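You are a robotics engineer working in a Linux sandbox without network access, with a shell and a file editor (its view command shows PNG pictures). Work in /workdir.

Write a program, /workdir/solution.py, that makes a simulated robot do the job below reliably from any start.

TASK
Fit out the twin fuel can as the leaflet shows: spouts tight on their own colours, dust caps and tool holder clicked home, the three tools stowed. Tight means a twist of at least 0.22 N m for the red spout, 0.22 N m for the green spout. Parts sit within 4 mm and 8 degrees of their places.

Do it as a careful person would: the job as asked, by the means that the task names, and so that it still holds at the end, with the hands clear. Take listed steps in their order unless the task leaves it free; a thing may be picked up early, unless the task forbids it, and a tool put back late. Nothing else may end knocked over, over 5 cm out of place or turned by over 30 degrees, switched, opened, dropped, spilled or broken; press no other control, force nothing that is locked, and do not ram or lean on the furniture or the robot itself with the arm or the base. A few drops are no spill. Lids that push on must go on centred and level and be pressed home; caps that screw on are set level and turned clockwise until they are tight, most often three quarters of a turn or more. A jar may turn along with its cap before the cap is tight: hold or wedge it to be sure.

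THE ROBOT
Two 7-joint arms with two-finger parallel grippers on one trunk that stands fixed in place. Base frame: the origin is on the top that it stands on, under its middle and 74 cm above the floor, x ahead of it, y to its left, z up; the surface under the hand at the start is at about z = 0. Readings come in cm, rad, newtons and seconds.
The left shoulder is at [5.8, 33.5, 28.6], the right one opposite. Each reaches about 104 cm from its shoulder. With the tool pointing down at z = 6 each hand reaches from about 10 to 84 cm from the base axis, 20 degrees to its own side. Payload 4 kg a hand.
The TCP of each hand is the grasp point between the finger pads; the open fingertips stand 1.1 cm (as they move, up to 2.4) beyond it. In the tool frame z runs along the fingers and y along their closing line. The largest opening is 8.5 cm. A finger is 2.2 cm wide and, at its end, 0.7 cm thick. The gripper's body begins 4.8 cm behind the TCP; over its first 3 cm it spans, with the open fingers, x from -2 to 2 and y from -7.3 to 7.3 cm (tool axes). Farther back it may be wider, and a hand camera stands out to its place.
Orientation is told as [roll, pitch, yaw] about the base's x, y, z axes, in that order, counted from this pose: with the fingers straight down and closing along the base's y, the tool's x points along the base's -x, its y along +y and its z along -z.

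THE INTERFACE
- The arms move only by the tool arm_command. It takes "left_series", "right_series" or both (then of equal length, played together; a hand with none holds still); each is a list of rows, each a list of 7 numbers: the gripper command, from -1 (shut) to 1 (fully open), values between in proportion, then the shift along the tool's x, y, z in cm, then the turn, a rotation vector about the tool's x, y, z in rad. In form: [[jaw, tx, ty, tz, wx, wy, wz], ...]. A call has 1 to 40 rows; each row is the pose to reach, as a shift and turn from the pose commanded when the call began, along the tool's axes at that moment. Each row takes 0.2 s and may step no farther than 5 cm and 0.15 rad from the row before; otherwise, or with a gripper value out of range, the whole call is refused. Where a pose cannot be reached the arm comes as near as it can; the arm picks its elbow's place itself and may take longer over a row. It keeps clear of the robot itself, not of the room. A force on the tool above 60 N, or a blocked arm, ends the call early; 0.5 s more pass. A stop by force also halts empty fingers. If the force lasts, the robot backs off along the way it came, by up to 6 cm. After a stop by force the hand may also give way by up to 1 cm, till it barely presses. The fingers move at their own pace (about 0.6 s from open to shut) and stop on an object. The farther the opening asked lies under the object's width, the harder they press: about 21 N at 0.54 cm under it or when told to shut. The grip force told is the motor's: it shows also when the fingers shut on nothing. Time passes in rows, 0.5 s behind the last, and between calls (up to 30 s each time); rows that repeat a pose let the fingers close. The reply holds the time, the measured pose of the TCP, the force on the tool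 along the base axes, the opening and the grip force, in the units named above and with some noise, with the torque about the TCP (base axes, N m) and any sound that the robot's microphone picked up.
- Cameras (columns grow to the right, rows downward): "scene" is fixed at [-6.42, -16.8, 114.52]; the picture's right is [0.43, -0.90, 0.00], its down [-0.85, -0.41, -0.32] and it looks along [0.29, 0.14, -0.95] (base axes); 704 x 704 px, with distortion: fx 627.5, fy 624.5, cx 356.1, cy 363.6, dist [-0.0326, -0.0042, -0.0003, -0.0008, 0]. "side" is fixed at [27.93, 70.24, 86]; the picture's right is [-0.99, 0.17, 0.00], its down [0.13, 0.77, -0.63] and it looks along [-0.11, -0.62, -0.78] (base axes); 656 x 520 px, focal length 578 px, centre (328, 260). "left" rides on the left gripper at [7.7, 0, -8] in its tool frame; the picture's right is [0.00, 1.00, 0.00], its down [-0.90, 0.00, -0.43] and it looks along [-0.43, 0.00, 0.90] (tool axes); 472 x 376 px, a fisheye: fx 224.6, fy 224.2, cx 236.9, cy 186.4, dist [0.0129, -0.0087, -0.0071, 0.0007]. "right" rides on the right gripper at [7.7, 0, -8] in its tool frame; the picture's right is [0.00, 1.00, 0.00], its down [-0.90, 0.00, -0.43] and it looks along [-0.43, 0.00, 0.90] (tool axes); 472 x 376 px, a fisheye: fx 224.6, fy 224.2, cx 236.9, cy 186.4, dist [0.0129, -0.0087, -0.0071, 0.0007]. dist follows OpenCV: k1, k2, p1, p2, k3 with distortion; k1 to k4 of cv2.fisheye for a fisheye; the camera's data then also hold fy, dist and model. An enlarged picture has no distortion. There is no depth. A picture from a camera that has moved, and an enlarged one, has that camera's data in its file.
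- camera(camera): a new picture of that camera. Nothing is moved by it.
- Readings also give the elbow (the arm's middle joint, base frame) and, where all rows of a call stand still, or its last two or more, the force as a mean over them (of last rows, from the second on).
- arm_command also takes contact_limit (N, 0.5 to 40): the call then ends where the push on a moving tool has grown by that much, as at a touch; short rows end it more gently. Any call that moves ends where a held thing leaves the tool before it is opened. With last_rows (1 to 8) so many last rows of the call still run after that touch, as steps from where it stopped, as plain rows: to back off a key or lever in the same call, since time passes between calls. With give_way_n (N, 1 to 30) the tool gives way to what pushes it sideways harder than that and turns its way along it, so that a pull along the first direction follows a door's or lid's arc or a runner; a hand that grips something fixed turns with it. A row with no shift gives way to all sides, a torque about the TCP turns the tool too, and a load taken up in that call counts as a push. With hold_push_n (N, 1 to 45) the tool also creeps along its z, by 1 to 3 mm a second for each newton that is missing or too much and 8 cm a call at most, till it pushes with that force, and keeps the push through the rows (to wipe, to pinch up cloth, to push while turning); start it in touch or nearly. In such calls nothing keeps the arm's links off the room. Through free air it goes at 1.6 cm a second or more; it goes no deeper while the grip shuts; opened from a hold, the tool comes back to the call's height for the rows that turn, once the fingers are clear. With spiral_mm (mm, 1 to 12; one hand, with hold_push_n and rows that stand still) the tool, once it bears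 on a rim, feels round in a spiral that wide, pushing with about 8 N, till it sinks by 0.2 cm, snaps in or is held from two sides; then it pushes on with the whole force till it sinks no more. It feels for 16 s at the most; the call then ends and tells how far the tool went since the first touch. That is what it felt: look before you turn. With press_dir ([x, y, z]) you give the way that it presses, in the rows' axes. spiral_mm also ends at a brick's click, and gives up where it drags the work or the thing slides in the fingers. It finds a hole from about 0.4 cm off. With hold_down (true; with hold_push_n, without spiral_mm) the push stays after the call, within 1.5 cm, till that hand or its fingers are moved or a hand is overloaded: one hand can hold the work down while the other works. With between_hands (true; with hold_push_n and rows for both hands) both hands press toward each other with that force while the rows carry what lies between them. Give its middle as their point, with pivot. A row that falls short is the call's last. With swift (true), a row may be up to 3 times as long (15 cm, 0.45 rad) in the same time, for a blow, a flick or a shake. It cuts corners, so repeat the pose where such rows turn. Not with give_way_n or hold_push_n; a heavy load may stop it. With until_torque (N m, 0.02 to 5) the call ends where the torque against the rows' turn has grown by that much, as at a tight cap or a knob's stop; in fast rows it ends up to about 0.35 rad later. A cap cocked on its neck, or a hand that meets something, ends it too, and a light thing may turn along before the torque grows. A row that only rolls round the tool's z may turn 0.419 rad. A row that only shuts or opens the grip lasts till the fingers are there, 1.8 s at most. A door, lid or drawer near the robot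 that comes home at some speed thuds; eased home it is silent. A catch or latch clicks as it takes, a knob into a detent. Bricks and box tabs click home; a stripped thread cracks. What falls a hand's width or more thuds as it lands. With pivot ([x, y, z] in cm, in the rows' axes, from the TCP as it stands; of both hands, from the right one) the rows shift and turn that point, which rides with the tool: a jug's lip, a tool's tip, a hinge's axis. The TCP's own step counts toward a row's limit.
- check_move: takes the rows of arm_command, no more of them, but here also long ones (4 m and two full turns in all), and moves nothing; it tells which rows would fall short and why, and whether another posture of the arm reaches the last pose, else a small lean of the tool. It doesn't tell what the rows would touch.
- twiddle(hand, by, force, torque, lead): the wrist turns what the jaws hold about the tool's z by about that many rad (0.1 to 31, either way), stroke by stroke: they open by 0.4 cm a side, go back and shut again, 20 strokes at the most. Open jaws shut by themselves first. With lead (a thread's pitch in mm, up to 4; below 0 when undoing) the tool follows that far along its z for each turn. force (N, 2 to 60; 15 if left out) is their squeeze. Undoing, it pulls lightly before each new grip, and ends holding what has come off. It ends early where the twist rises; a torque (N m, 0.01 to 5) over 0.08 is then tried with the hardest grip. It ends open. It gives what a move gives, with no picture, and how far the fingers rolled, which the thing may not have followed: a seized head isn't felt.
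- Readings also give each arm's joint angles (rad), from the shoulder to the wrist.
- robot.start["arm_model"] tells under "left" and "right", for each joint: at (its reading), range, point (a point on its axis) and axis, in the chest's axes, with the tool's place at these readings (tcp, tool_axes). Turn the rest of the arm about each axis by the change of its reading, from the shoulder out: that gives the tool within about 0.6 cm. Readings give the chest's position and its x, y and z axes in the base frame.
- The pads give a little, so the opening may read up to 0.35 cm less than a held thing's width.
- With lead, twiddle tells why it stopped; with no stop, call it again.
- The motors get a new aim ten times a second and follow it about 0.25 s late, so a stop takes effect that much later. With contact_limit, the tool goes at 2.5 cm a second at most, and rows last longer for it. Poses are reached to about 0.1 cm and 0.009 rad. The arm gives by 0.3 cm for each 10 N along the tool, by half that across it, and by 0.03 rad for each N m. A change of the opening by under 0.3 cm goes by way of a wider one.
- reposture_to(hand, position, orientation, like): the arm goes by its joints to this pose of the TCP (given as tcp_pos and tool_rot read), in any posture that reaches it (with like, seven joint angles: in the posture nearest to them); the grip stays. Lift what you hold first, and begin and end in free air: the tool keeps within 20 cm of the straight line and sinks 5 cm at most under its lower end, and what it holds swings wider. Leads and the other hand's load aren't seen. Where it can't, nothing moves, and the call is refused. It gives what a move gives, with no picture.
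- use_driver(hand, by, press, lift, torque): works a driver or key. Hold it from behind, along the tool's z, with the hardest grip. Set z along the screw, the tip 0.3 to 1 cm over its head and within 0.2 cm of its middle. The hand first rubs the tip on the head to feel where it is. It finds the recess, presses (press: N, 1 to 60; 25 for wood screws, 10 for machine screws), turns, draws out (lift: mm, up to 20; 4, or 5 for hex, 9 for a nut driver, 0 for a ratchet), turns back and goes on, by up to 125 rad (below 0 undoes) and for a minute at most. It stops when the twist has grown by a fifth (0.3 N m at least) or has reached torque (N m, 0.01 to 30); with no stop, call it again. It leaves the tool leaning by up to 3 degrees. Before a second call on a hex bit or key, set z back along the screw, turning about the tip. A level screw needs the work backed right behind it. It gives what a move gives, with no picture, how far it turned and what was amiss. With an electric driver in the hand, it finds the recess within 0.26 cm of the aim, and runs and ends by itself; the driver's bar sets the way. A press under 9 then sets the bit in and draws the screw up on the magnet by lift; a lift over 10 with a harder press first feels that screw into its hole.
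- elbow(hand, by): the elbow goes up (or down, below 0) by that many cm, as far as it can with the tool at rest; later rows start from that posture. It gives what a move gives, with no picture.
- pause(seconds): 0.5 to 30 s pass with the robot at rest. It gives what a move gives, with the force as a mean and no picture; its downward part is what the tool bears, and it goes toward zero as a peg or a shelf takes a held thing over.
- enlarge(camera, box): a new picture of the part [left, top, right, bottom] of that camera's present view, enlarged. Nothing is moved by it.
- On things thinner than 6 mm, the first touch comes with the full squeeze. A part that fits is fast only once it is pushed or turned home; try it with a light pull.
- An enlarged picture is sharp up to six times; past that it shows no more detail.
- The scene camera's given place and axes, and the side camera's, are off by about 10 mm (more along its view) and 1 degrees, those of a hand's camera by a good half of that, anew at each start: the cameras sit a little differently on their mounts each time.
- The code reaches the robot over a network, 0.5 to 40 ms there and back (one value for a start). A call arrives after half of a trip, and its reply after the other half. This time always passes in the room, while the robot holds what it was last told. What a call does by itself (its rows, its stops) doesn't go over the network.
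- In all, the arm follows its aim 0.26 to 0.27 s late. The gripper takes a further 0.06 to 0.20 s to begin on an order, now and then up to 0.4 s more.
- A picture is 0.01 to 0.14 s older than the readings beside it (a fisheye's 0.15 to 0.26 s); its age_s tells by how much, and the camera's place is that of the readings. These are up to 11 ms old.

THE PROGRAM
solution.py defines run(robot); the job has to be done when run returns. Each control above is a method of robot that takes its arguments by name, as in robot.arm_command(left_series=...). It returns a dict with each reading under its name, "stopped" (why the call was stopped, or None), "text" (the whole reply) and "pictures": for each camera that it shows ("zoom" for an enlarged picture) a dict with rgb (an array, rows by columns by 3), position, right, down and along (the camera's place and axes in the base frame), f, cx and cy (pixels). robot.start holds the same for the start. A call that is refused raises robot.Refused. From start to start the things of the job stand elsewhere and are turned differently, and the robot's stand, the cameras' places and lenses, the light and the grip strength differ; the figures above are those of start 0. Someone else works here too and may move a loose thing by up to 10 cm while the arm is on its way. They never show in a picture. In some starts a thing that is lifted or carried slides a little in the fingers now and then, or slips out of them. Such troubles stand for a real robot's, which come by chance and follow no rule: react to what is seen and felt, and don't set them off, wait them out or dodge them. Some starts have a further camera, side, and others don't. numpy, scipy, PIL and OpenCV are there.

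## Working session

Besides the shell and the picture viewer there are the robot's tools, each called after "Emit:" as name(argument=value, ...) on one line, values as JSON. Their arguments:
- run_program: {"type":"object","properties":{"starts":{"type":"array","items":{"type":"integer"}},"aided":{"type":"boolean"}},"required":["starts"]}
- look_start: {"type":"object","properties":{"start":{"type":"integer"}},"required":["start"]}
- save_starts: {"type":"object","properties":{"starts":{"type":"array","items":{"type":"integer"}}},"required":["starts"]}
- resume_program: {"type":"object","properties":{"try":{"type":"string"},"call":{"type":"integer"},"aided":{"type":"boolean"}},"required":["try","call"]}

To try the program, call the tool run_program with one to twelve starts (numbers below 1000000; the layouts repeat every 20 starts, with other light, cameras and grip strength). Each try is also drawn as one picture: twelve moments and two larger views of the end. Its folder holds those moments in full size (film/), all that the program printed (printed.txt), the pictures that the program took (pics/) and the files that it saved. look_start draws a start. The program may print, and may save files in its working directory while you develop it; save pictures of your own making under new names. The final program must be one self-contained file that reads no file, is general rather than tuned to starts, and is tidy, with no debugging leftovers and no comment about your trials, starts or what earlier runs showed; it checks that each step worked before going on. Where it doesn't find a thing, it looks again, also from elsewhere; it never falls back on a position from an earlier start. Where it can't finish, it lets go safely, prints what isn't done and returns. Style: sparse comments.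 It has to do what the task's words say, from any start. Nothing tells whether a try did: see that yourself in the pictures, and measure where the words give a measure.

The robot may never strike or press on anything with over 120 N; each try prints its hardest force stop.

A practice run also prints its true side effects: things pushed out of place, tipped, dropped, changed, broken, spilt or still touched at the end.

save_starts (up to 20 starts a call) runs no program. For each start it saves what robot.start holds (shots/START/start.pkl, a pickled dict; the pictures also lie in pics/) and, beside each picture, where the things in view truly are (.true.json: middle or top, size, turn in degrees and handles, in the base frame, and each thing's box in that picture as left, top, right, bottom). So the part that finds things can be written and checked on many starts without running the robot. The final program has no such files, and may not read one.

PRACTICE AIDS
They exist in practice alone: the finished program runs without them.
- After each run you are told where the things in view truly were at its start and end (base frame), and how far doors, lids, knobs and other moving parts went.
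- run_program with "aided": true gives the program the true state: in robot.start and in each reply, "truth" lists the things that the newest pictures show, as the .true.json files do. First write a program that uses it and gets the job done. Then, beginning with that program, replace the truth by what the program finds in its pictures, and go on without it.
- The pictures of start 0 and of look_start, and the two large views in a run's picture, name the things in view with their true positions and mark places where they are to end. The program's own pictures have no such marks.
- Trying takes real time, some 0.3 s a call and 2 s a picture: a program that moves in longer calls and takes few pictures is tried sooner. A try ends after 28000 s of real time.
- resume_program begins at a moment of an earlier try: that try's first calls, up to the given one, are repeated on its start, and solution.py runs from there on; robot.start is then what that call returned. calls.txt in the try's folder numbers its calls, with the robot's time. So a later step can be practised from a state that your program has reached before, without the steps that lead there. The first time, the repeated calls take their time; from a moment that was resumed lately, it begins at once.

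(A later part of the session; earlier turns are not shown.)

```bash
                self.take(hand, thing, SPOUT_GRIP, aligned(hand.pose @ DOWN, shift(*axis[:2, 3], pose[2, 3])))
                ahead += back
            self.push(hand, 10)
            if ahead > 0.9 and self.roll(hand, ahead - 0.7, 0.1, hold_push_n=10, until_torque=0.2):
                break
        else:
            raise Trouble(f"the {thing.name} does not come tight")
        self.push(hand, 20, 8)
        for _ in range(20):
            hand.send([[0, 0, 0, 0, 0, 0.015 * share] for share in (1, 2, 2, 2)], hold_push_n=20)
            if self.twist(hand) > TIGHT:
                break
        else:
            raise Trouble(f"the {thing.name} does not come tight")
        self.push(hand, 2)

    def free_roll(self, hand):
        """How far the tool can roll back and ahead about its own axis."""
        free = []
        for sign in (-1, 1):
            angles = sign * np.arange(0.2, 3.3, 0.2)
            balls = placed(hand.pose @ turn("z", angles), gripper_balls(3.6))
            good = self.room.clearance(balls, [hand.held]) > 0.3
            good &= np.abs(hand.joints[6] + hand.side * angles) < 2.8
            free.append(0.2 * np.cumprod(good).sum())
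        return free

    def roll(self, hand, angle, pace=0.4, **options):
        count = int(abs(angle) / pace) + 1
        for done in range(0, count, 36):
            shares = np.arange(1, min(count - done, 36) + 1) / count
            stopped = hand.send([[0, 0, 0, 0, 0, angle * share] for share in (*shares, shares[-1])],
                                **options)["stopped"]
            if stopped:
                return stopped
        return None

    def let_go(self, hand):
        thing, pose = hand.held, hand.held_pose()
        hand.open(hand.width + 1.0)
        thing.put(pose)
        hand.rise(7)
        hand.rest()

    def check(self, hand, step):
        """Sees whether the part sits in its place; then it rides with the can."""
        thing = step.thing
        views = [self.scout.picture_of(hand, thing, thing.pose, 1.5), *self.can_views(hand, step)[1:]]
        self.scout.confirm(self.can, views, 0.6)
        seat = self.can.pose @ step.seat
        frames = spins_of(thing.shape, seat)
        seat = frames[(frames[:, :3, 0] @ thing.pose[:3, 0]).argmax()]
        fit = Fit(self.room, thing, views, seat, shift(*thing.middle(seat)), [0.3, 0.3, 0.3, 0.05, 0.05, 0.05])
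        off = norm(thing.middle(fit.pose) - thing.middle(seat))
        if fit.support < 0.55 or off > 0.35 or tilt_of(fit.pose) > 0.11:
            raise Trouble(f"the {thing.name} does not sit in its place")
        thing.put(fit.pose)
        thing.seat = inv(self.can.pose) @ fit.pose
        self.can.riders.append(thing)


def run(robot):
    Job(robot).run()
EOF
python - <<'EOF'
s = open('/workdir/src/60_plans.py').read()
s = s.replace('''def grips_of(shape):''','''SPOUT_GRIP = Grip(shift(z=8.3), 2.5, 0.0, 3.1)


def grips_of(shape):''').replace("[Grip(shift(z=8.3), 2.5, 0.0, 3.2)]", "[SPOUT_GRIP]")
s = s.replace('''    def __init__(self, pose, joints, opening, cost):
        self.pose, self.joints, self.opening, self.cost = pose, joints, opening, cost''','''    def __init__(self, pose, height, joints, opening, cost):
        self.pose, self.height, self.joints = pose, height, joints
        self.opening, self.cost = opening, cost''')
s = s.replace("Reach(poses[good[best]], joints[best],", "Reach(poses[good[best]], height, joints[best],")
s = s.replace("shift(z=np.array([0, 0.7, 1.5, 3, 5, height]))", "shift(z=np.r_[0, 0.7, 1.5, 3:height:2.0, height])")
open('/workdir/src/60_plans.py','w').write(s)
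EOF
cat dev/feas.py | head -40
```

```text
from lib import *
exec(open('world.py').read())
import truth, pickle, time, sys
class R: pass
def setup(s):
    r=R(); r.start=pickle.load(open(f'/workdir/shots/{s}/start.pkl','rb'))
    T=truth_things(truth.things(s)); room=Room(T)
    leaf=[t for t in T if 'leaflet' in t.name]; wed=[t for t in T if 'wedge' in t.name][0]
    room.wall=leaf[0].pose[0,3]+11.9 if leaf else wed.pose[0,3]+40
    L,Rr=Hand(r,room,'left',1),Hand(r,room,'right',-1); L.other,Rr.other=Rr,L
    return room,L,Rr
if __name__=='__main__':
  for s in map(int,sys.argv[1:]):
    room,L,Rr=setup(s); T=room.things; by=lambda n:[t for t in T if n in t.name]
    can=by('fuel can')[0] if 'twin' in by('fuel can')[0].name else by('twin')[0]; can=by('twin')[0]; C=can.pose; H=C@HOLDER_SEAT
    jobs=[(by('ring')[0],C@shift(-9.2,0,16.7),0.8),(by('ring')[1],C@shift(9.2,0,16.7),0.8),(by('strainer')[0],C@shift(-9.2,0,16.35),0.8),(by('strainer')[1],C@shift(9.2,0,16.35),0.8),
      (by('red spout')[0],C@shift(-9.2,0,17.3),0),(by('green spout')[0],C@shift(9.2,0,17.3),0),(by('red dust')[0],C@shift(-9.2,0,25.8),0.3),(by('green dust')[0],C@shift(9.2,0,25.8),0.3),(by('holder')[0],H,0.2),
      (by('wedge')[0],H@shift(0,0,2.1),0.3),(by('crayon')[0],H@shift(4.5,0,1.8),0.3),(by('spanner')[0],H@shift(-4.5,0,0.3),0.3)]
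    jobs=[j for j in jobs]
    out=[]; t0=time.time()
    for th,goal,up in jobs:
        G=grips_of(th.shape); best=(np.inf,); pk=pl=0
        for h in (L,Rr):
            a=reaches(h,th,spins_of(th.shape,th.pose),G,(2.0,1.1),7)
            b=reaches(h,th,spins_of(th.shape,shift(z=up)@goal),G,(0.9,),8)
            pk+=sum(x is not None for x in a); pl+=sum(x is not None for x in b)
            for g,x,y in zip(G,a,b):
                if x and y and g.cost+x.cost+y.cost<best[0]: best=(g.cost+x.cost+y.cost,h.name[0],int(round(np.degrees(g.lean))))
        out.append(f'{best[0]:.1f}{best[1]}{best[2]}' if len(best)>1 else f'--({pk},{pl})')
        th.pose=goal
    print(s,' '.join(out),f'{time.time()-t0:.0f}s',flush=True)
```

```bash
cd /workdir && ls -la src dev && wc -l src/*.py && cat dev/build.py dev/lib.py
```

```text
dev:
total 140
drwxr-xr-x 2 agent agent 4096 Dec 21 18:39 .
drwxr-xr-x 8 agent agent 4096 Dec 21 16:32 ..
-rw-r--r-- 1 agent agent 4350 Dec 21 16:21 base.py
-rw-r--r-- 1 agent agent  253 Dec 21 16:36 build.py
-rw-r--r-- 1 agent agent 3119 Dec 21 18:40 cal0.pkl
-rw-r--r-- 1 agent agent 3119 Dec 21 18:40 cal1.pkl
-rw-r--r-- 1 agent agent  832 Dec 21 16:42 e1.py
-rw-r--r-- 1 agent agent  752 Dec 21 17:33 e2.py
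-rw-r--r-- 1 agent agent  969 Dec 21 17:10 e3.py
-rw-r--r-- 1 agent agent 1342 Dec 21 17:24 e4.py
-rw-r--r-- 1 agent agent 2011 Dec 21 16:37 feas.py
-rw-r--r-- 1 agent agent  751 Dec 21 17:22 feas2.py
-rw-r--r-- 1 agent agent 1262 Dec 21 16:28 ik.py
-rw-r--r-- 1 agent agent  249 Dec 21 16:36 lib.py
-rw-r--r-- 1 agent agent 4809 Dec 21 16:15 meas.py
-rw-r--r-- 1 agent agent  426 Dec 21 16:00 mont.py
-rw-r--r-- 1 agent agent 4094 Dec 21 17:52 phys.py
-rw-r--r-- 1 agent agent 2342 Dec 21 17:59 rec.py
-rw-r--r-- 1 agent agent  267 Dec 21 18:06 recs.py
-rw-r--r-- 1 agent agent 1150 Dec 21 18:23 scan.py
-rw-r--r-- 1 agent agent 1513 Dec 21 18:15 shapefit.py
-rw-r--r-- 1 agent agent 1476 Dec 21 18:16 t1.py
-rw-r--r-- 1 agent agent  727 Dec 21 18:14 t2.py
-rw-r--r-- 1 agent agent  637 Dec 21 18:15 t3.py
-rw-r--r-- 1 agent agent  880 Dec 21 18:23 t4.py
-rw-r--r-- 1 agent agent 2500 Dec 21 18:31 t5.py
-rw-r--r-- 1 agent agent  559 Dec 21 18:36 t6.py
-rw-r--r-- 1 agent agent 1982 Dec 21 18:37 t7.py
-rw-r--r-- 1 agent agent  453 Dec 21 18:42 t7s.py
-rw-r--r-- 1 agent agent  735 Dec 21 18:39 t8.py
-rw-r--r-- 1 agent agent  968 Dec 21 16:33 truth.py
-rw-r--r-- 1 agent agent 1674 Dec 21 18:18 vis.py
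-rw-r--r-- 1 agent agent 1471 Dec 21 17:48 world.py

src:
total 108
drwxr-xr-x 2 agent agent  4096 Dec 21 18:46 .
drwxr-xr-x 8 agent agent  4096 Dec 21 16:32 ..
-rw-r--r-- 1 agent agent  3539 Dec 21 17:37 10_geometry.py
-rw-r--r-- 1 agent agent 12504 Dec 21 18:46 20_shapes.py
-rw-r--r-- 1 agent agent  7260 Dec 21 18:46 30_arms.py
-rw-r--r-- 1 agent agent 18072 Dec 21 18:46 40_vision.py
-rw-r--r-- 1 agent agent 11394 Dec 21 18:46 50_hands.py
-rw-r--r-- 1 agent agent  6875 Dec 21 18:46 60_plans.py
-rw-r--r-- 1 agent agent 11977 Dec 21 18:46 65_scout.py
-rw-r--r-- 1 agent agent 16641 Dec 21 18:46 70_job.py
  119 src/10_geometry.py
  272 src/20_shapes.py
  163 src/30_arms.py
  356 src/40_vision.py
  234 src/50_hands.py
  136 src/60_plans.py
  247 src/65_scout.py
  371 src/70_job.py
 1898 total
import sys, glob
parts = sorted(glob.glob('/workdir/src/*.py')) + sys.argv[1:]
text = ''.join(open(p).read().rstrip('\n') + '\n\n\n' for p in parts).rstrip('\n') + '\n'
open('/workdir/solution.py', 'w').write(text)
print(len(text.split('\n')), 'lines')
import glob
_src = ''.join(open(p).read() + '\n' for p in sorted(glob.glob('/workdir/src/*.py')))
open('/tmp/lib_src.py', 'w').write(_src)
exec(compile(_src, '/tmp/lib_src.py', 'exec'))
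np.set_printoptions(precision=3, suppress=True, linewidth=170)
```

```bash
cd /workdir && cat src/10_geometry.py src/20_shapes.py
```

```text
"""Fits out the twin fuel can in the leaflet's order: sealing rings, strainers,
spouts, dust caps, tool holder, tools. Lengths are in cm, poses are 4 x 4."""
import itertools

import cv2
import numpy as np
from scipy.ndimage import gaussian_filter1d
from scipy.spatial.transform import Rotation

DOWN = np.diag([-1.0, 1.0, -1.0, 1.0])
inv = np.linalg.inv
norm = np.linalg.norm


class Trouble(Exception):
    """A step did not go as planned."""


class Refusal(Trouble):
    """The robot refused a call."""


class Slipped(Trouble):
    """The thing is no longer in the fingers."""


# ---------------------------------------------------------------- geometry

def shift(x=0.0, y=0.0, z=0.0):
    x, y, z = np.broadcast_arrays(x, y, z)
    pose = np.tile(np.eye(4), x.shape + (1, 1))
    pose[..., :3, 3] = np.stack([x, y, z], -1)
    return pose


def turn(axis, angle):
    angle = np.asarray(angle, float)
    i, j = {"x": (1, 2), "y": (2, 0), "z": (0, 1)}[axis]
    pose = np.tile(np.eye(4), angle.shape + (1, 1))
    pose[..., i, i] = pose[..., j, j] = np.cos(angle)
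    pose[..., j, i] = np.sin(angle)
    pose[..., i, j] = -np.sin(angle)
    return pose


def motion(vector):
    """Pose from a shift and a rotation vector, six numbers."""
    vector = np.asarray(vector, float)
    pose = shift(vector[..., 0], vector[..., 1], vector[..., 2])
    rotation = Rotation.from_rotvec(vector[..., 3:].reshape(-1, 3)).as_matrix()
    pose[..., :3, :3] = rotation.reshape(vector.shape[:-1] + (3, 3))
    return pose


def vector_of(pose):
    return np.r_[pose[:3, 3], Rotation.from_matrix(pose[:3, :3]).as_rotvec()]


def carry(pose, points):
    """Points (n, 3) through one pose or a stack of poses."""
    return points @ np.swapaxes(pose[..., :3, :3], -1, -2) + pose[..., None, :3, 3]


def angle_between(a, b):
    return np.arccos(np.clip(np.dot(a, b) / norm(a) / norm(b), -1, 1))


def tilt_of(pose):
    return np.arccos(np.clip(pose[2, 2], -1, 1))


def wrap(angle):
    return (angle + np.pi) % (2 * np.pi) - np.pi


def ring_of(count):
    return np.arange(count) * 2 * np.pi / count


def grid(*axes):
    return np.stack(np.meshgrid(*axes, indexing="ij"), -1).reshape(-1, len(axes))


def span(reach, step):
    count = int(round(reach / step))
    return np.arange(-count, count + 1) * step


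def aligned(pose, goal):
    """The goal's place and z axis, reached from pose by the least turn."""
    axis = np.cross(pose[:3, 2], goal[:3, 2])
    angle = angle_between(pose[:3, 2], goal[:3, 2])
    result = motion(np.r_[0, 0, 0, axis / max(norm(axis), 1e-9) * angle]) @ pose
    result[:3, 3] = goal[:3, 3]
    return result


def block(x, y, z, radius=0.0):
    """A solid: centre, half sizes and the radius of its upright corners."""
    low, high = np.array([x, y, z], float).T
    return np.r_[(low + high) / 2, (high - low) / 2 - [radius, radius, 0], radius]


def post(radius, z, x=0.0, y=0.0):
    return block((x - radius, x + radius), (y - radius, y + radius), z, radius)


def solid_distance(solids, points):
    """Signed distance from points (..., 3) to the nearest of the solids."""
    best = np.full(points.shape[:-1], np.inf)
    for solid in solids:
        x, y, z = np.moveaxis(np.abs(points - solid[:3]) - solid[3:6], -1, 0)
        flat = np.hypot(np.maximum(x, 0), np.maximum(y, 0)) + np.minimum(np.maximum(x, y), 0)
        flat -= solid[6]
        outside = np.hypot(np.maximum(flat, 0), np.maximum(z, 0))
        best = np.minimum(best, outside + np.minimum(np.maximum(flat, z), 0))
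    return best


# ---------------------------------------------------------------- shapes

def circle(radius, z, x=0.0, y=0.0, step=0.22):
    """An edge is a list of rows: a point and the edge's direction there."""
    a = ring_of(max(16, int(2 * np.pi * radius / step)))
    return np.c_[x + radius * np.cos(a), y + radius * np.sin(a), z + 0 * a,
                 -np.sin(a), np.cos(a), 0 * a]


def line(start, end, step=0.22):
    start, along = np.array(start, float), np.subtract(end, start)
    count = max(2, int(norm(along) / step))
    share = (np.arange(count)[:, None] + 0.5) / count
    return np.c_[start + share * along, np.tile(along / norm(along), (count, 1))]


def polyline(corners, step=0.22):
    return np.vstack([line(a, b, step) for a, b in zip(corners, corners[1:])])


def rectangle(x, y, z, step=0.22):
    return polyline([(x[i], y[j], z) for i, j in ((0, 0), (1, 0), (1, 1), (0, 1), (0, 0))], step)


def carry_edges(pose, rows):
    return np.c_[carry(pose, rows[:, :3]), rows[:, 3:] @ pose[:3, :3].T]


def flanks(low, high, eye, step):
    """Outline of a cone about z, given by two (radius, z), as seen from eye."""
    (r0, z0), (r1, z1) = low, high
    cosine = (r0 + (r1 - r0) / (z1 - z0) * (eye[2] - z0)) / max(np.hypot(*eye[:2]), 1e-6)
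    if abs(cosine) > 0.9:
        return np.zeros((0, 6))
    sides = np.arctan2(eye[1], eye[0]) + np.array([1, -1]) * np.arccos(cosine)
    return np.vstack([line((r0 * np.cos(a), r0 * np.sin(a), z0),
                           (r1 * np.cos(a), r1 * np.sin(a), z1), step) for a in sides])


def rod(start, end, radius):
    """A cylinder as a cone with its own frame."""
    along = np.subtract(end, start)
    mount = shift(*start) @ turn("z", np.arctan2(along[1], along[0]))
    mount = mount @ turn("y", angle_between(along, (0, 0, 1)))
    return (radius, 0), (radius, norm(along)), mount, 0.4 if norm(along) > 3 else 0.2


def hull_of(solid):
    rim = solid[6] * np.c_[np.cos(ring_of(12)), np.sin(ring_of(12)), np.zeros(12)]
    return (solid[:3] + solid[3:6] * grid(*[(-1, 1)] * 3)[:, None] + rim).reshape(-1, 3)


class Shape:
    """Solids for keeping clear of a thing, edges for finding it in pictures."""

    def __init__(self, solids, edges=(), cones=(), body=None, round_=False):
        self.solids = np.array(solids)
        self.fixed_edges = np.vstack([np.zeros((0, 6)), *edges])
        self.cones = cones
        self.body = body
        self.round = round_
        reach = self.solids[:, 3:6] + np.outer(self.solids[:, 6], [1, 1, 0])
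        self.low = (self.solids[:, :3] - reach).min(0)
        self.high = (self.solids[:, :3] + reach).max(0)
        self.middle = (self.low + self.high) / 2
        self.corners = grid(*zip(self.low, self.high))
        self.hulls = [hull_of(solid) for solid in self.solids]

    def edges(self, eye):
        rows = [self.fixed_edges]
        for low, high, mount, step in self.cones:
            rows.append(carry_edges(mount, flanks(low, high, carry(inv(mount), eye[None])[0], step)))
        return np.vstack(rows)

    def contains(self, points):
        if self.body:
            return self.body(points)
        return solid_distance(self.solids, points) < -0.015

    def balls(self):
        """Balls (x, y, z, radius) that cover the solids."""
        balls = []
        for solid in self.solids:
            half = solid[3:6] + [solid[6], solid[6], 0]
            radius = np.clip(half.min(), 0.6, 1.6)
            inner = np.maximum(half - radius, 0)
            axes = [np.linspace(-h, h, int(np.ceil(1.5 * h / radius)) + 1) for h in inner]
            centres = grid(*axes) + solid[:3]
            centres = centres[solid_distance([solid], centres) < 0.1 - 0.6 * min(radius, half.min())]
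            balls.append(np.c_[centres, np.full(len(centres), 1.1 * radius)])
        return np.vstack(balls)


def lathe(profile, circles, solids, bore=0.0, skip=()):
    """A turned part from its outer profile of (radius, z)."""
    radii, heights = np.array(profile, float).T

    def body(points):
        radius = np.hypot(points[..., 0], points[..., 1])
        outer = np.interp(points[..., 2], heights, radii, left=0, right=0)
        return (radius < outer - 0.015) & (radius > bore + 0.015)

    cones = [(a, b, np.eye(4), 0.22) for a, b in zip(profile, profile[1:])
             if b[1] - a[1] > 0.5 and a not in skip]
    return Shape(solids, [circle(*c) for c in circles], cones, body, True)


HALVES = {"red": (-13.24, 1.655), "green": (4.51, 13.22)}
NECK_X = {"red": -9.2, "green": 9.2}
FLANGE_TOP, NECK_TOP, RAIL_TOP = 16.7, 19.2, 15.2
HOLDER_SEAT = shift(0, -9.6, 8.5)
HOLDER_TOP = 9.8


def can_shape():
    side, top, round_ = 6.74, 16.0, 1.34
    solids = [block(x, (-side, side), (0, top), round_) for x in HALVES.values()]
    solids += [block((-3.3, 4.85), (-6.93, 5), (1, 15.1)),
               block((-4.8, 4.2), (1.1, 3.1), (15, 21.6), 0.9),
               block((-1.5, 1.5), (-7.93, -7.58), (8.5, 14.2)),
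               block((-1.0, 1.0), (-7.93, -7.58), (8.5, RAIL_TOP)),
               block((-2.2, 2.2), (-8.6, -6.9), (7.75, 8.5))]
    edges = [polyline([(-1.5, -7.93, 8.5), (-1.5, -7.93, 14.2), (-1.03, -7.93, RAIL_TOP),
                       (1.03, -7.93, RAIL_TOP), (1.5, -7.93, 14.2), (1.5, -7.93, 8.5)]),
             line((-1, -7.6, RAIL_TOP), (1, -7.6, RAIL_TOP)),
             line((-3.2, -6.93, 15.1), (4.7, -6.93, 15.1))]
    cones, cores, bores = [], [], []
    y, z = side - round_, top - round_
    for low, high in np.add(list(HALVES.values()), (round_, -round_)):
        cores.append(block((low, high), (-y, y), (0, z)))
        rim = [(low, -y, z), (high, -y, z), (high, y, z), (low, y, z)]
        for corner, following in zip(rim, rim[1:] + rim):
            cones += [rod(corner, following, round_), rod(corner, (*corner[:2], 4), round_)]
    for x in NECK_X.values():
        solids += [post(2.75, (16, FLANGE_TOP), x), post(1.87, (16, NECK_TOP), x)]
        bores.append(post(1.6, (16, NECK_TOP + 1), x))
        edges += [circle(r, z, x) for r, z in
                  ((1.6, NECK_TOP), (1.85, NECK_TOP), (2.75, FLANGE_TOP), (2.75, 16))]
        cones.append(rod((x, 0, 17.4), (x, 0, 18.8), 1.95))

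    def body(points):
        inner = np.minimum(solid_distance(cores, points) - round_, solid_distance(solids[2:], points))
        return (inner < -0.015) & (solid_distance(bores, points) > 0.015)

    return Shape(solids, edges, cones, body)


def holder_shape():
    top = HOLDER_TOP
    solids = [block((-6, 6), (-1.59, 1.59), (0, top))]
    edges = [rectangle((-6, 6), (-1.59, 1.59), top), rectangle((-6, 6), (-1.59, 1.59), 0, 0.4),
             rectangle((-2.74, 2.74), (-1.17, 1.17), top),
             circle(0.75, top, -4.5), circle(1.13, top, 4.5)]
    for side in (-1, 1):
        solids.append(block(sorted((side, 2 * side)), (1.5, 2.48), (0, 6.93)))
        edges += [line((6 * side, y, 0), (6 * side, y, top), 0.3) for y in (-1.59, 1.59)]
        edges += [line((x * side, 2.48, 0), (x * side, 2.48, 6.93), 0.4) for x in (0.97, 2.0)]
        edges.append(polyline([(2 * side, 1.6, 6.93), (2 * side, 2.48, 6.93), (side, 2.48, 6.93)]))
    return Shape(solids, edges)


def wedge_shape():
    heights, halves = (0, 8, 11), (0.14, 1.07, 1.07)
    edges = [polyline([(x, side * y, z) for y, z in zip(halves, heights)])
             for x in (-2.59, 2.59) for side in (-1, 1)]
    edges += [rectangle((-2.59, 2.59), (-y, y), z) for y, z in ((0.14, 0), (1.07, 11))]

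    def body(points):
        half = np.interp(points[..., 2], heights, halves, left=0, right=0)
        return (np.abs(points[..., 0]) < 2.57) & (np.abs(points[..., 1]) < half - 0.015)

    return Shape([block((-2.6, 2.6), (-0.6, 0.6), (0, 4)),
                  block((-2.6, 2.6), (-1.1, 1.1), (4, 11))], edges, body=body)


SPANNER_HEAD = 15.05


def spanner_shape():
    across = shift(z=SPANNER_HEAD) @ turn("y", np.pi / 2)
    edges = [polyline([(0.35, 0, 2.1), (0.4, 0, 1.3), (0.3, 0, 0), (-0.3, 0, 0),
                       (-0.4, 0, 1.3), (-0.35, 0, 2.1)], 0.12)]
    for radius, x in ((1.02, -3.4), (1.02, -1.0), (0.87, 0.7), (0.87, 2.45)):
        edges.append(carry_edges(across, circle(radius, x)))
    cones = [rod((0, 0, 2.1), (0, 0, 14.2), 0.35),
             rod((-3.4, 0, SPANNER_HEAD), (-1.0, 0, SPANNER_HEAD), 1.02),
             rod((0.7, 0, SPANNER_HEAD), (2.45, 0, SPANNER_HEAD), 0.87)]

    def body(points):
        x, y, z = np.moveaxis(points, -1, 0)
        socket = np.interp(x, (-3.4, -1.0, -0.9, 0.6, 0.7, 2.45),
                           (1.0, 1.0, 0.8, 0.8, 0.85, 0.85), left=0, right=0)
        shaft = (np.hypot(x, y) < 0.33) & (z > 2.1) & (z < SPANNER_HEAD)
        return shaft | (np.hypot(y, z - SPANNER_HEAD) < socket)

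    return Shape([post(0.4, (0, 14)), block((-3.4, 2.45), (-1.1, 1.1), (14, 16.1))],
                 edges, cones, body)


def tray_shape(x, y, height, rests):
    """A tray of half sizes x and y; its y runs away from the robot."""
    solids = [block((-x, x), (-y, y), (0, 0.4)), *rests]
    for side in (-1, 1):
        solids.append(block((-x, x), sorted((side * y, side * (y - 0.5))), (0, height)))
        solids.append(block(sorted((side * x, side * (x - 0.5))), (-y, y), (0, height)))
    edges = [line((1.5 - x, side * y, height), (x - 1.5, side * y, height), 0.8) for side in (-1, 1)]
    edges += [line((side * x, 1.5 - y, height), (side * x, y - 1.5, height), 0.8) for side in (-1, 1)]
    return Shape(solids, edges)


def leaflet_shape():
    solids = [block((-21, 21), (0.58 * z - 9.7, 9.7), (0, z + 2.65)) for z in np.arange(10) * 2.65]
    edges = [line((-21, y, z), (21, y, z), 1.0)
             for y, z in ((-9.6, 0.3), (-5.1, 8.9), (-0.5, 16.4), (5.6, 26.5))]
    edges += [line((x, -9.6, 0.3), (x, 5.6, 26.5), 0.6) for x in (-21, 21)]
    return Shape(solids, edges, body=lambda points: points[..., 1] > 0.58 * points[..., 2] - 9)


WALL = Shape([block((-150, 150), (0, 30), (0, 29)), block((-150, 150), (-4, 30), (26, 29)),
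              block((-150, 150), (4, 30), (0, 150))],
             [line((-40, y, z), (10, y, z), 1.0) for y, z in ((-0.1, 0), (-4.03, 26), (-4.03, 29))])
LEAFLET = leaflet_shape()
CAN = can_shape()
HOLDER = holder_shape()
WEDGE = wedge_shape()
SPANNER = spanner_shape()
RING = lathe([(2.6, 0), (2.6, 0.6)], [(r, z) for r in (2.08, 2.595) for z in (0.02, 0.58)],
             [post(2.6, (0, 0.6))], bore=2.08)
STRAINER = lathe([(1.25, 0), (1.4, 2.84), (1.9, 2.85), (1.9, 3.57)],
                 [(1.9, 2.85), (1.9, 3.56), (1.337, 3.6)],
                 [post(1.4, (0, 2.85)), post(1.9, (2.85, 3.6))], skip=[(1.25, 0)])
SPOUT = lathe([(2.45, 0), (2.45, 3.05), (1.05, 4.92), (0.95, 8.15), (1.25, 8.16), (1.25, 8.45),
               (0.85, 8.46), (0.85, 9.85), (0.7, 10)],
              [(2.45, 0), (2.44, 3.07), (1.25, 8.16), (1.25, 8.45), (0.85, 9.85), (0.55, 10)],
              [post(2.5, (0, 3.6)), post(1.7, (3.6, 4.6)), post(1.2, (4.6, 8.45)),
               post(0.85, (8.45, 10))])
CAP = lathe([(1.25, 0), (1.25, 2), (1.05, 2.2)], [(1.25, 0), (1.25, 2), (1.05, 2.2)],
            [post(1.25, (0, 2.2))])
CRAYON = lathe([(0.5, 0), (0.79, 0.4), (0.79, 10.5)], [(0.5, 0), (0.79, 0.4), (0.79, 10.5)],
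               [post(0.8, (0, 10.5))])
BLUE_TRAY = tray_shape(10, 14.5, 1.2, [
    block((x - 2.9, x + 2.9), (y - 0.25, y + 0.25), (0, 1.2))
    for x in (-4.2, 4.2) for y in (-10.05, -7.75)])
TOOL_TRAY = tray_shape(12.3, 14.5, 1.6, [
    block((-8.6, -4.6), (-1.4, -0.8), (0, 1.2)),
    *(block((-1.05, 1.45), (y - 0.35, y + 0.35), (0, 2)) for y in (-10.05, -4.35)),
    *(block((4, 9.2), (y - 0.3, y + 0.3), (0, 1.4)) for y in (-10.15, -4.3))])


class Thing:
    """Something on the table. A fitted part has a seat on the can and rides with it."""

    def __init__(self, name, shape, colour=None, pose=None):
        self.name, self.shape, self.colour, self.pose = name, shape, colour, pose
        self.seat = self.last_place = None
        self.riders = []

    def put(self, pose):
        if self.pose is not None:
            self.last_place = self.middle()
        self.pose = pose
        for rider in self.riders:
            rider.put(None if pose is None else pose @ rider.seat)

    def middle(self, pose=None):
        return carry(self.pose if pose is None else pose, self.shape.middle[None])[0]

    def edges(self, eye):
        rows = [self.shape.edges(eye)]
        for rider in self.riders:
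            rows.append(carry_edges(rider.seat, rider.edges(carry(inv(rider.seat), eye[None])[0])))
        return np.vstack(rows)
```

```bash
cd /workdir && cat src/30_arms.py src/50_hands.py
```

```text
# ---------------------------------------------------------------- arm model

UPPER_ARM, FOREARM, WRIST = 42.08, 31.43, 30.95
JOINT_LOW = np.array([-3.054, -2.199, -3.054, 0.035, -3.054, -2.042, -3.054])
JOINT_HIGH = np.array([3.054, 2.199, 3.054, 2.531, 3.054, 2.042, 3.054])
SWIVELS = span(1.4, 0.35)
OPEN = 8.5


def spin(axis, angle):
    return turn(axis, angle)[..., :3, :3]


def shoulder_of(side):
    return np.array([6.0, 33.0 * side, 28.57])


def forward(side, joints):
    """Elbow, wrist and tool pose at these joint angles."""
    q = np.moveaxis(joints, -1, 0)
    upper = spin("z", -side * q[0]) @ spin("y", q[1])
    fore = upper @ spin("z", side * q[2]) @ spin("y", q[3])
    elbow = shoulder_of(side) + upper @ [0, 1.18 * side, UPPER_ARM]
    wrist = elbow + fore @ [0, -1.3 * side, FOREARM]
    tool = turn("z", side * q[6] + np.pi)
    tool[..., :3, :3] = fore @ spin("z", side * q[4]) @ spin("y", q[5]) @ tool[..., :3, :3]
    tool[..., :3, 3] = wrist + WRIST * tool[..., :3, 2]
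    return elbow, wrist, tool


def postures(side, poses):
    """Joint angles (pose, posture, 7) for each elbow place and branch; nan where too far."""
    aim = (poses[:, :3, 3] - WRIST * poses[:, :3, 2] - shoulder_of(side))[:, None]
    swivel = SWIVELS[:, None]
    found = []
    for flip in (1, -1):
        wrist = aim
        for _ in range(3):
            reach = norm(wrist, axis=-1, keepdims=True)
            out = wrist / reach
            up = [0, 0, 1] - out * out[..., 2:]
            up /= norm(up, axis=-1, keepdims=True)
            cosine = (reach ** 2 - UPPER_ARM ** 2 - FOREARM ** 2) / (2 * UPPER_ARM * FOREARM)
            bend = np.arccos(np.clip(cosine, -1, 1))
            rise = np.arctan2(FOREARM * np.sin(bend), UPPER_ARM + FOREARM * np.cos(bend))
            link = np.cos(rise) * out + np.sin(rise) * (
                np.cos(swivel) * up + np.sin(swivel) * np.cross(out, up))
            first = np.arctan2(flip * link[..., 1], flip * link[..., 0])
            second = flip * np.arccos(np.clip(link[..., 2], -1, 1))
            upper = spin("z", first) @ spin("y", second)
            rest = np.einsum("...ji,...j->...i", upper, wrist - UPPER_ARM * link)
            third = np.arctan2(rest[..., 1], rest[..., 0])
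            fore = upper @ spin("z", third) @ spin("y", bend[..., 0])
            wrist = aim - side * (1.18 * upper[..., 1] - 1.3 * fore[..., 1])
        m = np.swapaxes(fore, -1, -2) @ poses[:, None, :3, :3]
        for sign in (1, -1):
            found.append(np.stack([
                -side * first, second, side * third, bend[..., 0],
                side * np.arctan2(sign * m[..., 1, 2], sign * m[..., 0, 2]),
                sign * np.arccos(np.clip(m[..., 2, 2], -1, 1)),
                side * np.arctan2(-sign * m[..., 2, 1], sign * m[..., 2, 0])], -1))
    return np.concatenate(found, 1)


def strain(side, joints):
    """How awkward the postures given by postures() are; inf at a joint's limit."""
    slack = np.minimum(joints - JOINT_LOW, JOINT_HIGH - joints)
    slack[..., 3] = np.minimum(slack[..., 3], joints[..., 3] - 0.3)
    cost = 8 * (np.maximum(0.45 - slack, 0) ** 2).sum(-1)
    cost += 4 * np.maximum(0.35 - np.abs(joints[..., 5]), 0) ** 2
    cost += 0.5 * np.tile(side * SWIVELS + 0.25, 4) ** 2
    cost += 0.3 * (joints[..., 1] < 0) + 0.3 * (joints[..., 5] < 0)
    return np.where(slack.min(-1) > 0.08, cost, np.inf)


def fingertip(gap):
    """How far the fingertips stand beyond the TCP."""
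    return np.sqrt(32.66 - (gap / 2 - 0.6) ** 2) - 3.28


def finger_balls(gap):
    tip, pad = fingertip(gap), gap / 2
    joint = np.array([0, pad + 2.5, tip - 5.3, 1.4])
    knuckle = np.array([0, 5.7 + 0.8 * gap / OPEN, -6.55 - 2.65 * gap / OPEN, 1.4])
    balls = [(x, pad + 0.35, tip - 0.35, 0.35) for x in (-0.72, -0.25, 0.25, 0.72)]
    balls += [(x, pad + 0.68, tip - back, 0.68) for x in (-0.45, 0.45) for back in (1.1, 2, 2.9)]
    balls += [(x, pad + 1.0, tip - 4.3, 1.0) for x in (-0.9, 0.9)]
    balls = np.array(balls + [joint, (joint + knuckle) / 2, knuckle])
    return np.vstack([balls, balls * [1, -1, 1, 1]])


PALM_BALLS = np.array([(0, y, -7.0, 2.2) for y in (-2.6, 0, 2.6)])
HOUSING_BALLS = np.array(
    [(0, 0, -10.5, 4.4), (0, 0, -14.5, 4.6), (-4.0, 0, -10.5, 2.8), (8.4, 0, -10.2, 3.0),
     (5.0, 0, -10.8, 2.2), (4.8, -2.5, -15.2, 3.3), (4.8, 2.5, -15.2, 3.3)]
    + [(0, 0, -back, 5.6) for back in (19, 23, 27)])


def gripper_balls(gap):
    return np.vstack([finger_balls(gap), PALM_BALLS, HOUSING_BALLS])


def placed(poses, balls):
    centres = carry(poses, balls[:, :3])
    return np.concatenate([centres, np.broadcast_to(balls[:, 3:], centres.shape[:-1] + (1,))], -1)


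def link_balls(start, end, shares, radius):
    centres = start[..., None, :] + np.array(shares)[:, None] * (end - start)[..., None, :]
    return np.concatenate([centres, np.full(centres.shape[:-1] + (1,), radius)], -1)


def arm_balls(side, joints):
    """Balls over the upper arm and the forearm, and the tool's pose."""
    elbow, wrist, tool = forward(side, joints)
    return (link_balls(shoulder_of(side), elbow, np.linspace(0.4, 1, 6), 6.5),
            link_balls(elbow, wrist, np.linspace(0.15, 1, 7), 6.2), tool)


def gap_between(a, b):
    """Least distance between two sets of balls (..., n, 4) and (..., m, 4)."""
    squares = ((a[..., :, None, :3] ** 2).sum(-1) + (b[..., None, :, :3] ** 2).sum(-1)
               - 2 * a[..., :3] @ np.swapaxes(b[..., :3], -1, -2))
    distance = np.sqrt(np.maximum(squares, 0)) - a[..., :, None, 3] - b[..., None, :, 3]
    return distance.min((-1, -2))


TRUNK = Shape([post(5.2, (0, 5.5)), post(4, (0, 9)), block((-14, 7.8), (-3, 3), (8.5, 11.4)),
               *(post(3, (z, z + 6), 2 - 0.36 * z) for z in range(11, 55, 6)),
               block((-35, -2), (-14, 14), (55, 90)),
               post(5.5, (0, 34), 6, 33), post(5.5, (0, 34), 6, -33)])
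TRAVEL_FLOOR = 10.0
UNSEEN = Shape([block((12, 100), (-70, 70), (0, 22)), block((56, 100), (-70, 70), (0, 29)),
                block((65, 100), (-70, 70), (0, 150))])


class Room:
    """What stands where, and how far balls keep from it."""

    def __init__(self):
        self.trunk = Thing("trunk", TRUNK, pose=np.eye(4))
        self.things = [self.trunk]

    def add(self, *description):
        self.things.append(Thing(*description))
        return self.things[-1]

    def placed(self, without=()):
        return [thing for thing in self.things if thing.pose is not None and thing not in without]

    def clearance(self, balls, without=(), horizon=4.0, floor=0.0):
        centres, radii = balls[..., :3], balls[..., 3]
        x, y, z = np.moveaxis(centres, -1, 0)
        free = np.minimum.reduce([z - floor, x + 30, 85 - np.abs(y)]) - radii
        for thing in self.placed(without):
            shape = thing.shape
            local = (centres - thing.pose[:3, 3]) @ thing.pose[:3, :3]
            outside = np.maximum(shape.low - local, local - shape.high).max(-1)
            near = outside - radii < np.minimum(free, horizon)
            if near.any():
                distance = solid_distance(shape.solids, local[near]) - radii[near]
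                free[near] = np.minimum(free[near], distance)
        return np.minimum(free.min(-1), horizon)
# ---------------------------------------------------------------- hands

class Hand:
    """One arm with its gripper and camera."""

    def __init__(self, robot, room, name, side):
        self.robot, self.room, self.name, self.side = robot, room, name, side
        self.other = None
        self.jaw = 1.0
        self.held = self.hold = self.width = None
        self.heard = 0
        self.lens = Lens(robot.start["pictures"][name])
        self.random = np.random.default_rng(0)
        self.read(robot.start)
        self.lens.nominal = inv(self.pose) @ camera_pose(robot.start["pictures"][name])

    def read(self, reply):
        key = self.name + "_"
        self.pose = shift(*reply[key + "tcp_pos"])
        self.pose[:3, :3] = Rotation.from_euler("xyz", reply[key + "tool_rot"]).as_matrix()
        self.pose = self.pose @ DOWN
        self.joints = np.array(reply[key + "joint angles"], float)
        self.gap = reply[key + "finger_gap"]
        self.force = np.array(reply.get(key + "mean force", reply[key + "contact_force"]), float)
        self.torque = np.array(reply[key + "torque"], float)

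    def call(self, control, **arguments):
        try:
            reply = getattr(self.robot, control)(**arguments)
        except self.robot.Refused as refusal:
            raise Refusal(f"{control} was refused: {refusal}") from None
        self.read(reply)
        self.other.read(reply)
        self.heard += any(sound in reply["text"].partition("heard:")[2] for sound in ("click", "snap"))
        for hand in (self, self.other):
            if hand.held and hand.gap < hand.width - max(0.5, 0.3 * hand.width):
                thing, hand.held = hand.held, None
                thing.last_place = hand.pose[:3, 3]
                raise Slipped(f"the {thing.name} left the fingers")
        return reply

    def held_pose(self):
        return self.pose @ self.hold

    def rest(self, seconds=0.5):
        return self.call("pause", seconds=seconds)

    def send(self, steps, **options):
        rows = [[self.jaw, *map(float, step)] for step in steps]
        return self.call("arm_command", **{self.name + "_series": rows}, **options)

    def move(self, goal, pace=1.5, **options):
        """Goes straight to the pose, pace cm a row. Tells why it stopped, if it did."""
        while True:
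            way = vector_of(inv(self.pose) @ goal)
            count = int(max(norm(way[:3]) / pace, norm(way[3:]) / 0.09)) + 1
            shares = np.arange(1, min(count, 40) + 1)[:, None] / count
            reply = self.send(shares * way, **options)
            if "out of reach" in reply["text"]:
                raise Trouble(f"the {self.name} arm fell short")
            if reply["stopped"] or count <= 40:
                return reply["stopped"]

    def glide(self, goal, pace=1.5):
        """A straight move through free air."""
        stopped = self.move(goal, pace)
        if stopped:
            raise Trouble(f"the {self.name} hand was stopped: {stopped}")

    def rise(self, height, pace=1.0):
        self.glide(shift(z=height) @ self.pose, pace)

    def settle(self, goal, point=(0, 0, 0), within=0.03):
        """Takes up the joints' play until a point of the tool is where the goal has it."""
        point = shift(*point)
        for gain in (1.0, 0.8, 0.7, 0.6, 0.5):
            error = vector_of(inv(self.pose @ point) @ goal @ point)
            if norm(error[:3]) < within and norm(error[3:]) < within / 4:
                return
            self.glide(self.pose @ point @ motion(gain * error) @ inv(point))

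    def open(self, gap):
        self.jaw = float(np.clip(2 * gap / OPEN - 1, -1, 1))
        self.held = None
        self.send(np.zeros((1, 6)))

    def shut(self):
        self.jaw = -1.0
        self.send(np.zeros((1, 6)))

    def balls(self):
        upper, fore, _ = arm_balls(self.side, self.joints)
        return np.vstack([upper, fore, self.tool_balls(self.pose)])

    def tool_balls(self, poses):
        balls = gripper_balls(max(self.gap, 0.0))
        if self.held:
            balls = np.vstack([balls, placed(self.hold, self.held.shape.balls())])
        return placed(poses, balls)

    def link_clearance(self, joints):
        """Room left round the arm's links, and between them and the gripper."""
        upper, fore, tool = arm_balls(self.side, joints)
        own = gap_between(upper, placed(tool, gripper_balls(OPEN)[::2]))
        return np.minimum(own, self.room.clearance(np.concatenate([upper, fore], -2)))

    def clearance(self, joints):
        upper, fore, tool = arm_balls(self.side, joints)
        balls = self.tool_balls(tool)
        whole = np.concatenate([upper, fore, balls], -2)
        return np.minimum.reduce([self.room.clearance(whole, floor=TRAVEL_FLOOR),
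                                  gap_between(upper, balls), gap_between(whole, self.other.balls())])

    def best_postures(self, *stages, fixed=None):
        """For each series of poses, the posture at its first pose that suits all, and its cost."""
        joints = [postures(self.side, poses) for poses in stages]
        cost = np.max([strain(self.side, q) for q in joints], 0)
        for a, b in zip(joints, joints[1:]):
            cost[np.abs(a - b).max(-1) > 1.2] = np.inf
        cost += 0.08 * np.abs(joints[0] - self.joints).max(-1)
        rows = np.arange(len(cost))[:, None]
        best = np.argsort(cost, 1)[:, :6]
        cost, joints = cost[rows, best], [q[rows, best] for q in joints]
        for q in joints:
            good = np.isfinite(cost)
            if good.any():
                free = self.link_clearance(q[good])
                if fixed is not None:
                    links = np.concatenate(arm_balls(self.side, q[good])[:2], -2)
                    free = np.minimum(free, gap_between(links, fixed))
                cost[good] += np.where(free > 0.5, 0.05 * (4 - free) ** 2, np.inf)
        return joints[0][rows[:, 0], cost.argmin(1)], cost.min(1)

    def route(self, goal, margin=2.0):
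        """Joint angles to pass through so that the arm keeps clear of everything."""
        start = self.joints
        ends = np.array([start, goal])
        at_ends = self.clearance(ends) - 0.15

        def clear(joints):
            away = np.abs(joints[:, None] - ends).max(-1)
            return self.clearance(joints) >= np.minimum((at_ends + 4 * away).min(1), margin)

        def joined(a, b):
            joints = np.linspace(a, b, int(np.abs(b - a).max() / 0.025) + 2)
            return clear(joints[::6]).all() and clear(joints).all()

        def length(*path):
            return sum(norm((b - a) * [2, 2, 1.5, 1.5, 1, 1, 0.5]) for a, b in zip(path, path[1:]))

        if joined(start, goal):
            return [goal]
        first, last = [], []
        for spread in (0.2, 0.3, 0.45, 0.6, 0.8, 1.0):
            shares = np.clip(self.random.uniform(-0.3, 1.3, (120, 1)), 0, 1)
            vias = start + shares * (goal - start) + self.random.normal(0, spread, (120, 7))
            vias = np.clip(vias, JOINT_LOW + 0.2, JOINT_HIGH - 0.2)
            for via in sorted(vias[clear(vias)], key=lambda q: length(start, q, goal))[:40]:
                leaves, arrives = joined(start, via), joined(via, goal)
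                if leaves and arrives:
                    return [via, goal]
                first += [via] * bool(leaves)
                last += [via] * bool(arrives)
            pairs = sorted(itertools.product(first, last), key=lambda p: length(start, *p, goal))
            for a, b in pairs[:40]:
                if joined(a, b):
                    return [a, b, goal]
        raise Trouble(f"no free way for the {self.name} arm")

    def swing(self, goal, splits=3):
        """One straight move of the joints, in parts where the tool would stray."""
        start = self.joints
        poses = forward(self.side, np.linspace(start, goal, 21))[2]
        path = poses[:, :3, 3]
        strays = norm(path - np.linspace(path[0], path[-1], 21), axis=1).max()
        sinks = min(path[0, 2], path[-1, 2]) - path[:, 2].min()
        if strays < 10 and sinks < 2.5:
            angles = Rotation.from_matrix((poses[-1] @ DOWN)[:3, :3]).as_euler("xyz")
            try:
                reply = self.call("reposture_to", hand=self.name, position=path[-1].tolist(),
                                  orientation=angles.tolist(), like=goal.tolist())
                if reply["stopped"]:
                    raise Trouble(f"the {self.name} arm was stopped: {reply['stopped']}")
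                return np.abs(self.joints - goal).max() < 0.15
            except Refusal:
                splits -= 1
        if splits < 0:
            for pose in poses[5::5]:
                self.glide(pose)
            return np.abs(self.joints - goal).max() < 0.4
        return self.swing((start + goal) / 2, splits) and self.swing(goal, splits)

    def travel(self, goal):
        """Goes by the joints to a posture, round whatever is in the way."""
        pose = forward(self.side, goal)[2]
        for _ in range(4):
            all(self.swing(joints) for joints in self.route(goal))
            if np.abs(self.pose - pose).max() < 0.5 and np.abs(self.joints - goal)[4:].max() < 1:
                return
        raise Trouble(f"the {self.name} arm does not take the posture asked for")

    def park(self):
        poses = shift(24, 56 * self.side, 42) @ turn("z", ring_of(8)) @ DOWN
        if norm(self.pose[:3, 3] - poses[0, :3, 3]) > 2:
            joints, cost = self.best_postures(poses)
            self.travel(joints[cost.argmin()])

    def picture(self, points):
        """An enlarged picture that holds these points."""
        pixels = self.lens.pixels(carry(inv(self.pose), points))
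        width, height = self.lens.size
        low, high = np.clip([pixels.min(0), pixels.max(0)], 0, (width, height))
        size = np.clip((high - low).max() + 16, 80, height)
        corner = np.clip((low + high - size) / 2, 0, (width - size, height - size))
        box = [int(value) for value in (*corner, *(corner + size))]
        picture = self.robot.enlarge(camera=self.name, box=box)["pictures"]["zoom"]
        robot_balls = np.vstack([placed(self.pose, np.vstack([finger_balls(self.gap), PALM_BALLS])),
                                 placed(self.other.pose, gripper_balls(self.other.gap)),
                                 *arm_balls(self.other.side, self.other.joints)[:2]])
        carried = {hand.held: hand.held_pose() for hand in (self, self.other) if hand.held}
        return View(picture, self.lens, robot_balls, carried)

    def viewpoints(self, target, eyes):
        """Postures that look at the target from each eye, past the fingers, and their costs."""
        ahead = (target - eyes) / norm(target - eyes, axis=1, keepdims=True)
        frames = (shift(*eyes.T) @ turn("z", np.arctan2(ahead[:, 1], ahead[:, 0]))
                  @ turn("y", np.arccos(ahead[:, 2])))
        tool = turn("z", ring_of(8)) @ turn("y", 0.12) @ shift(*-self.lens.pose()[:3, 3])
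        poses = (frames[:, None] @ tool).reshape(-1, 4, 4)
        joints, cost = self.best_postures(poses)
        free = self.room.clearance(self.tool_balls(poses), floor=TRAVEL_FLOOR - 1)
        cost = np.where(free > 2.5, cost + 0.1 * (4 - free), np.inf).reshape(len(eyes), -1)
        best = np.arange(len(eyes)), cost.argmin(1)
        return joints.reshape(len(eyes), -1, 7)[best], cost[best]
```

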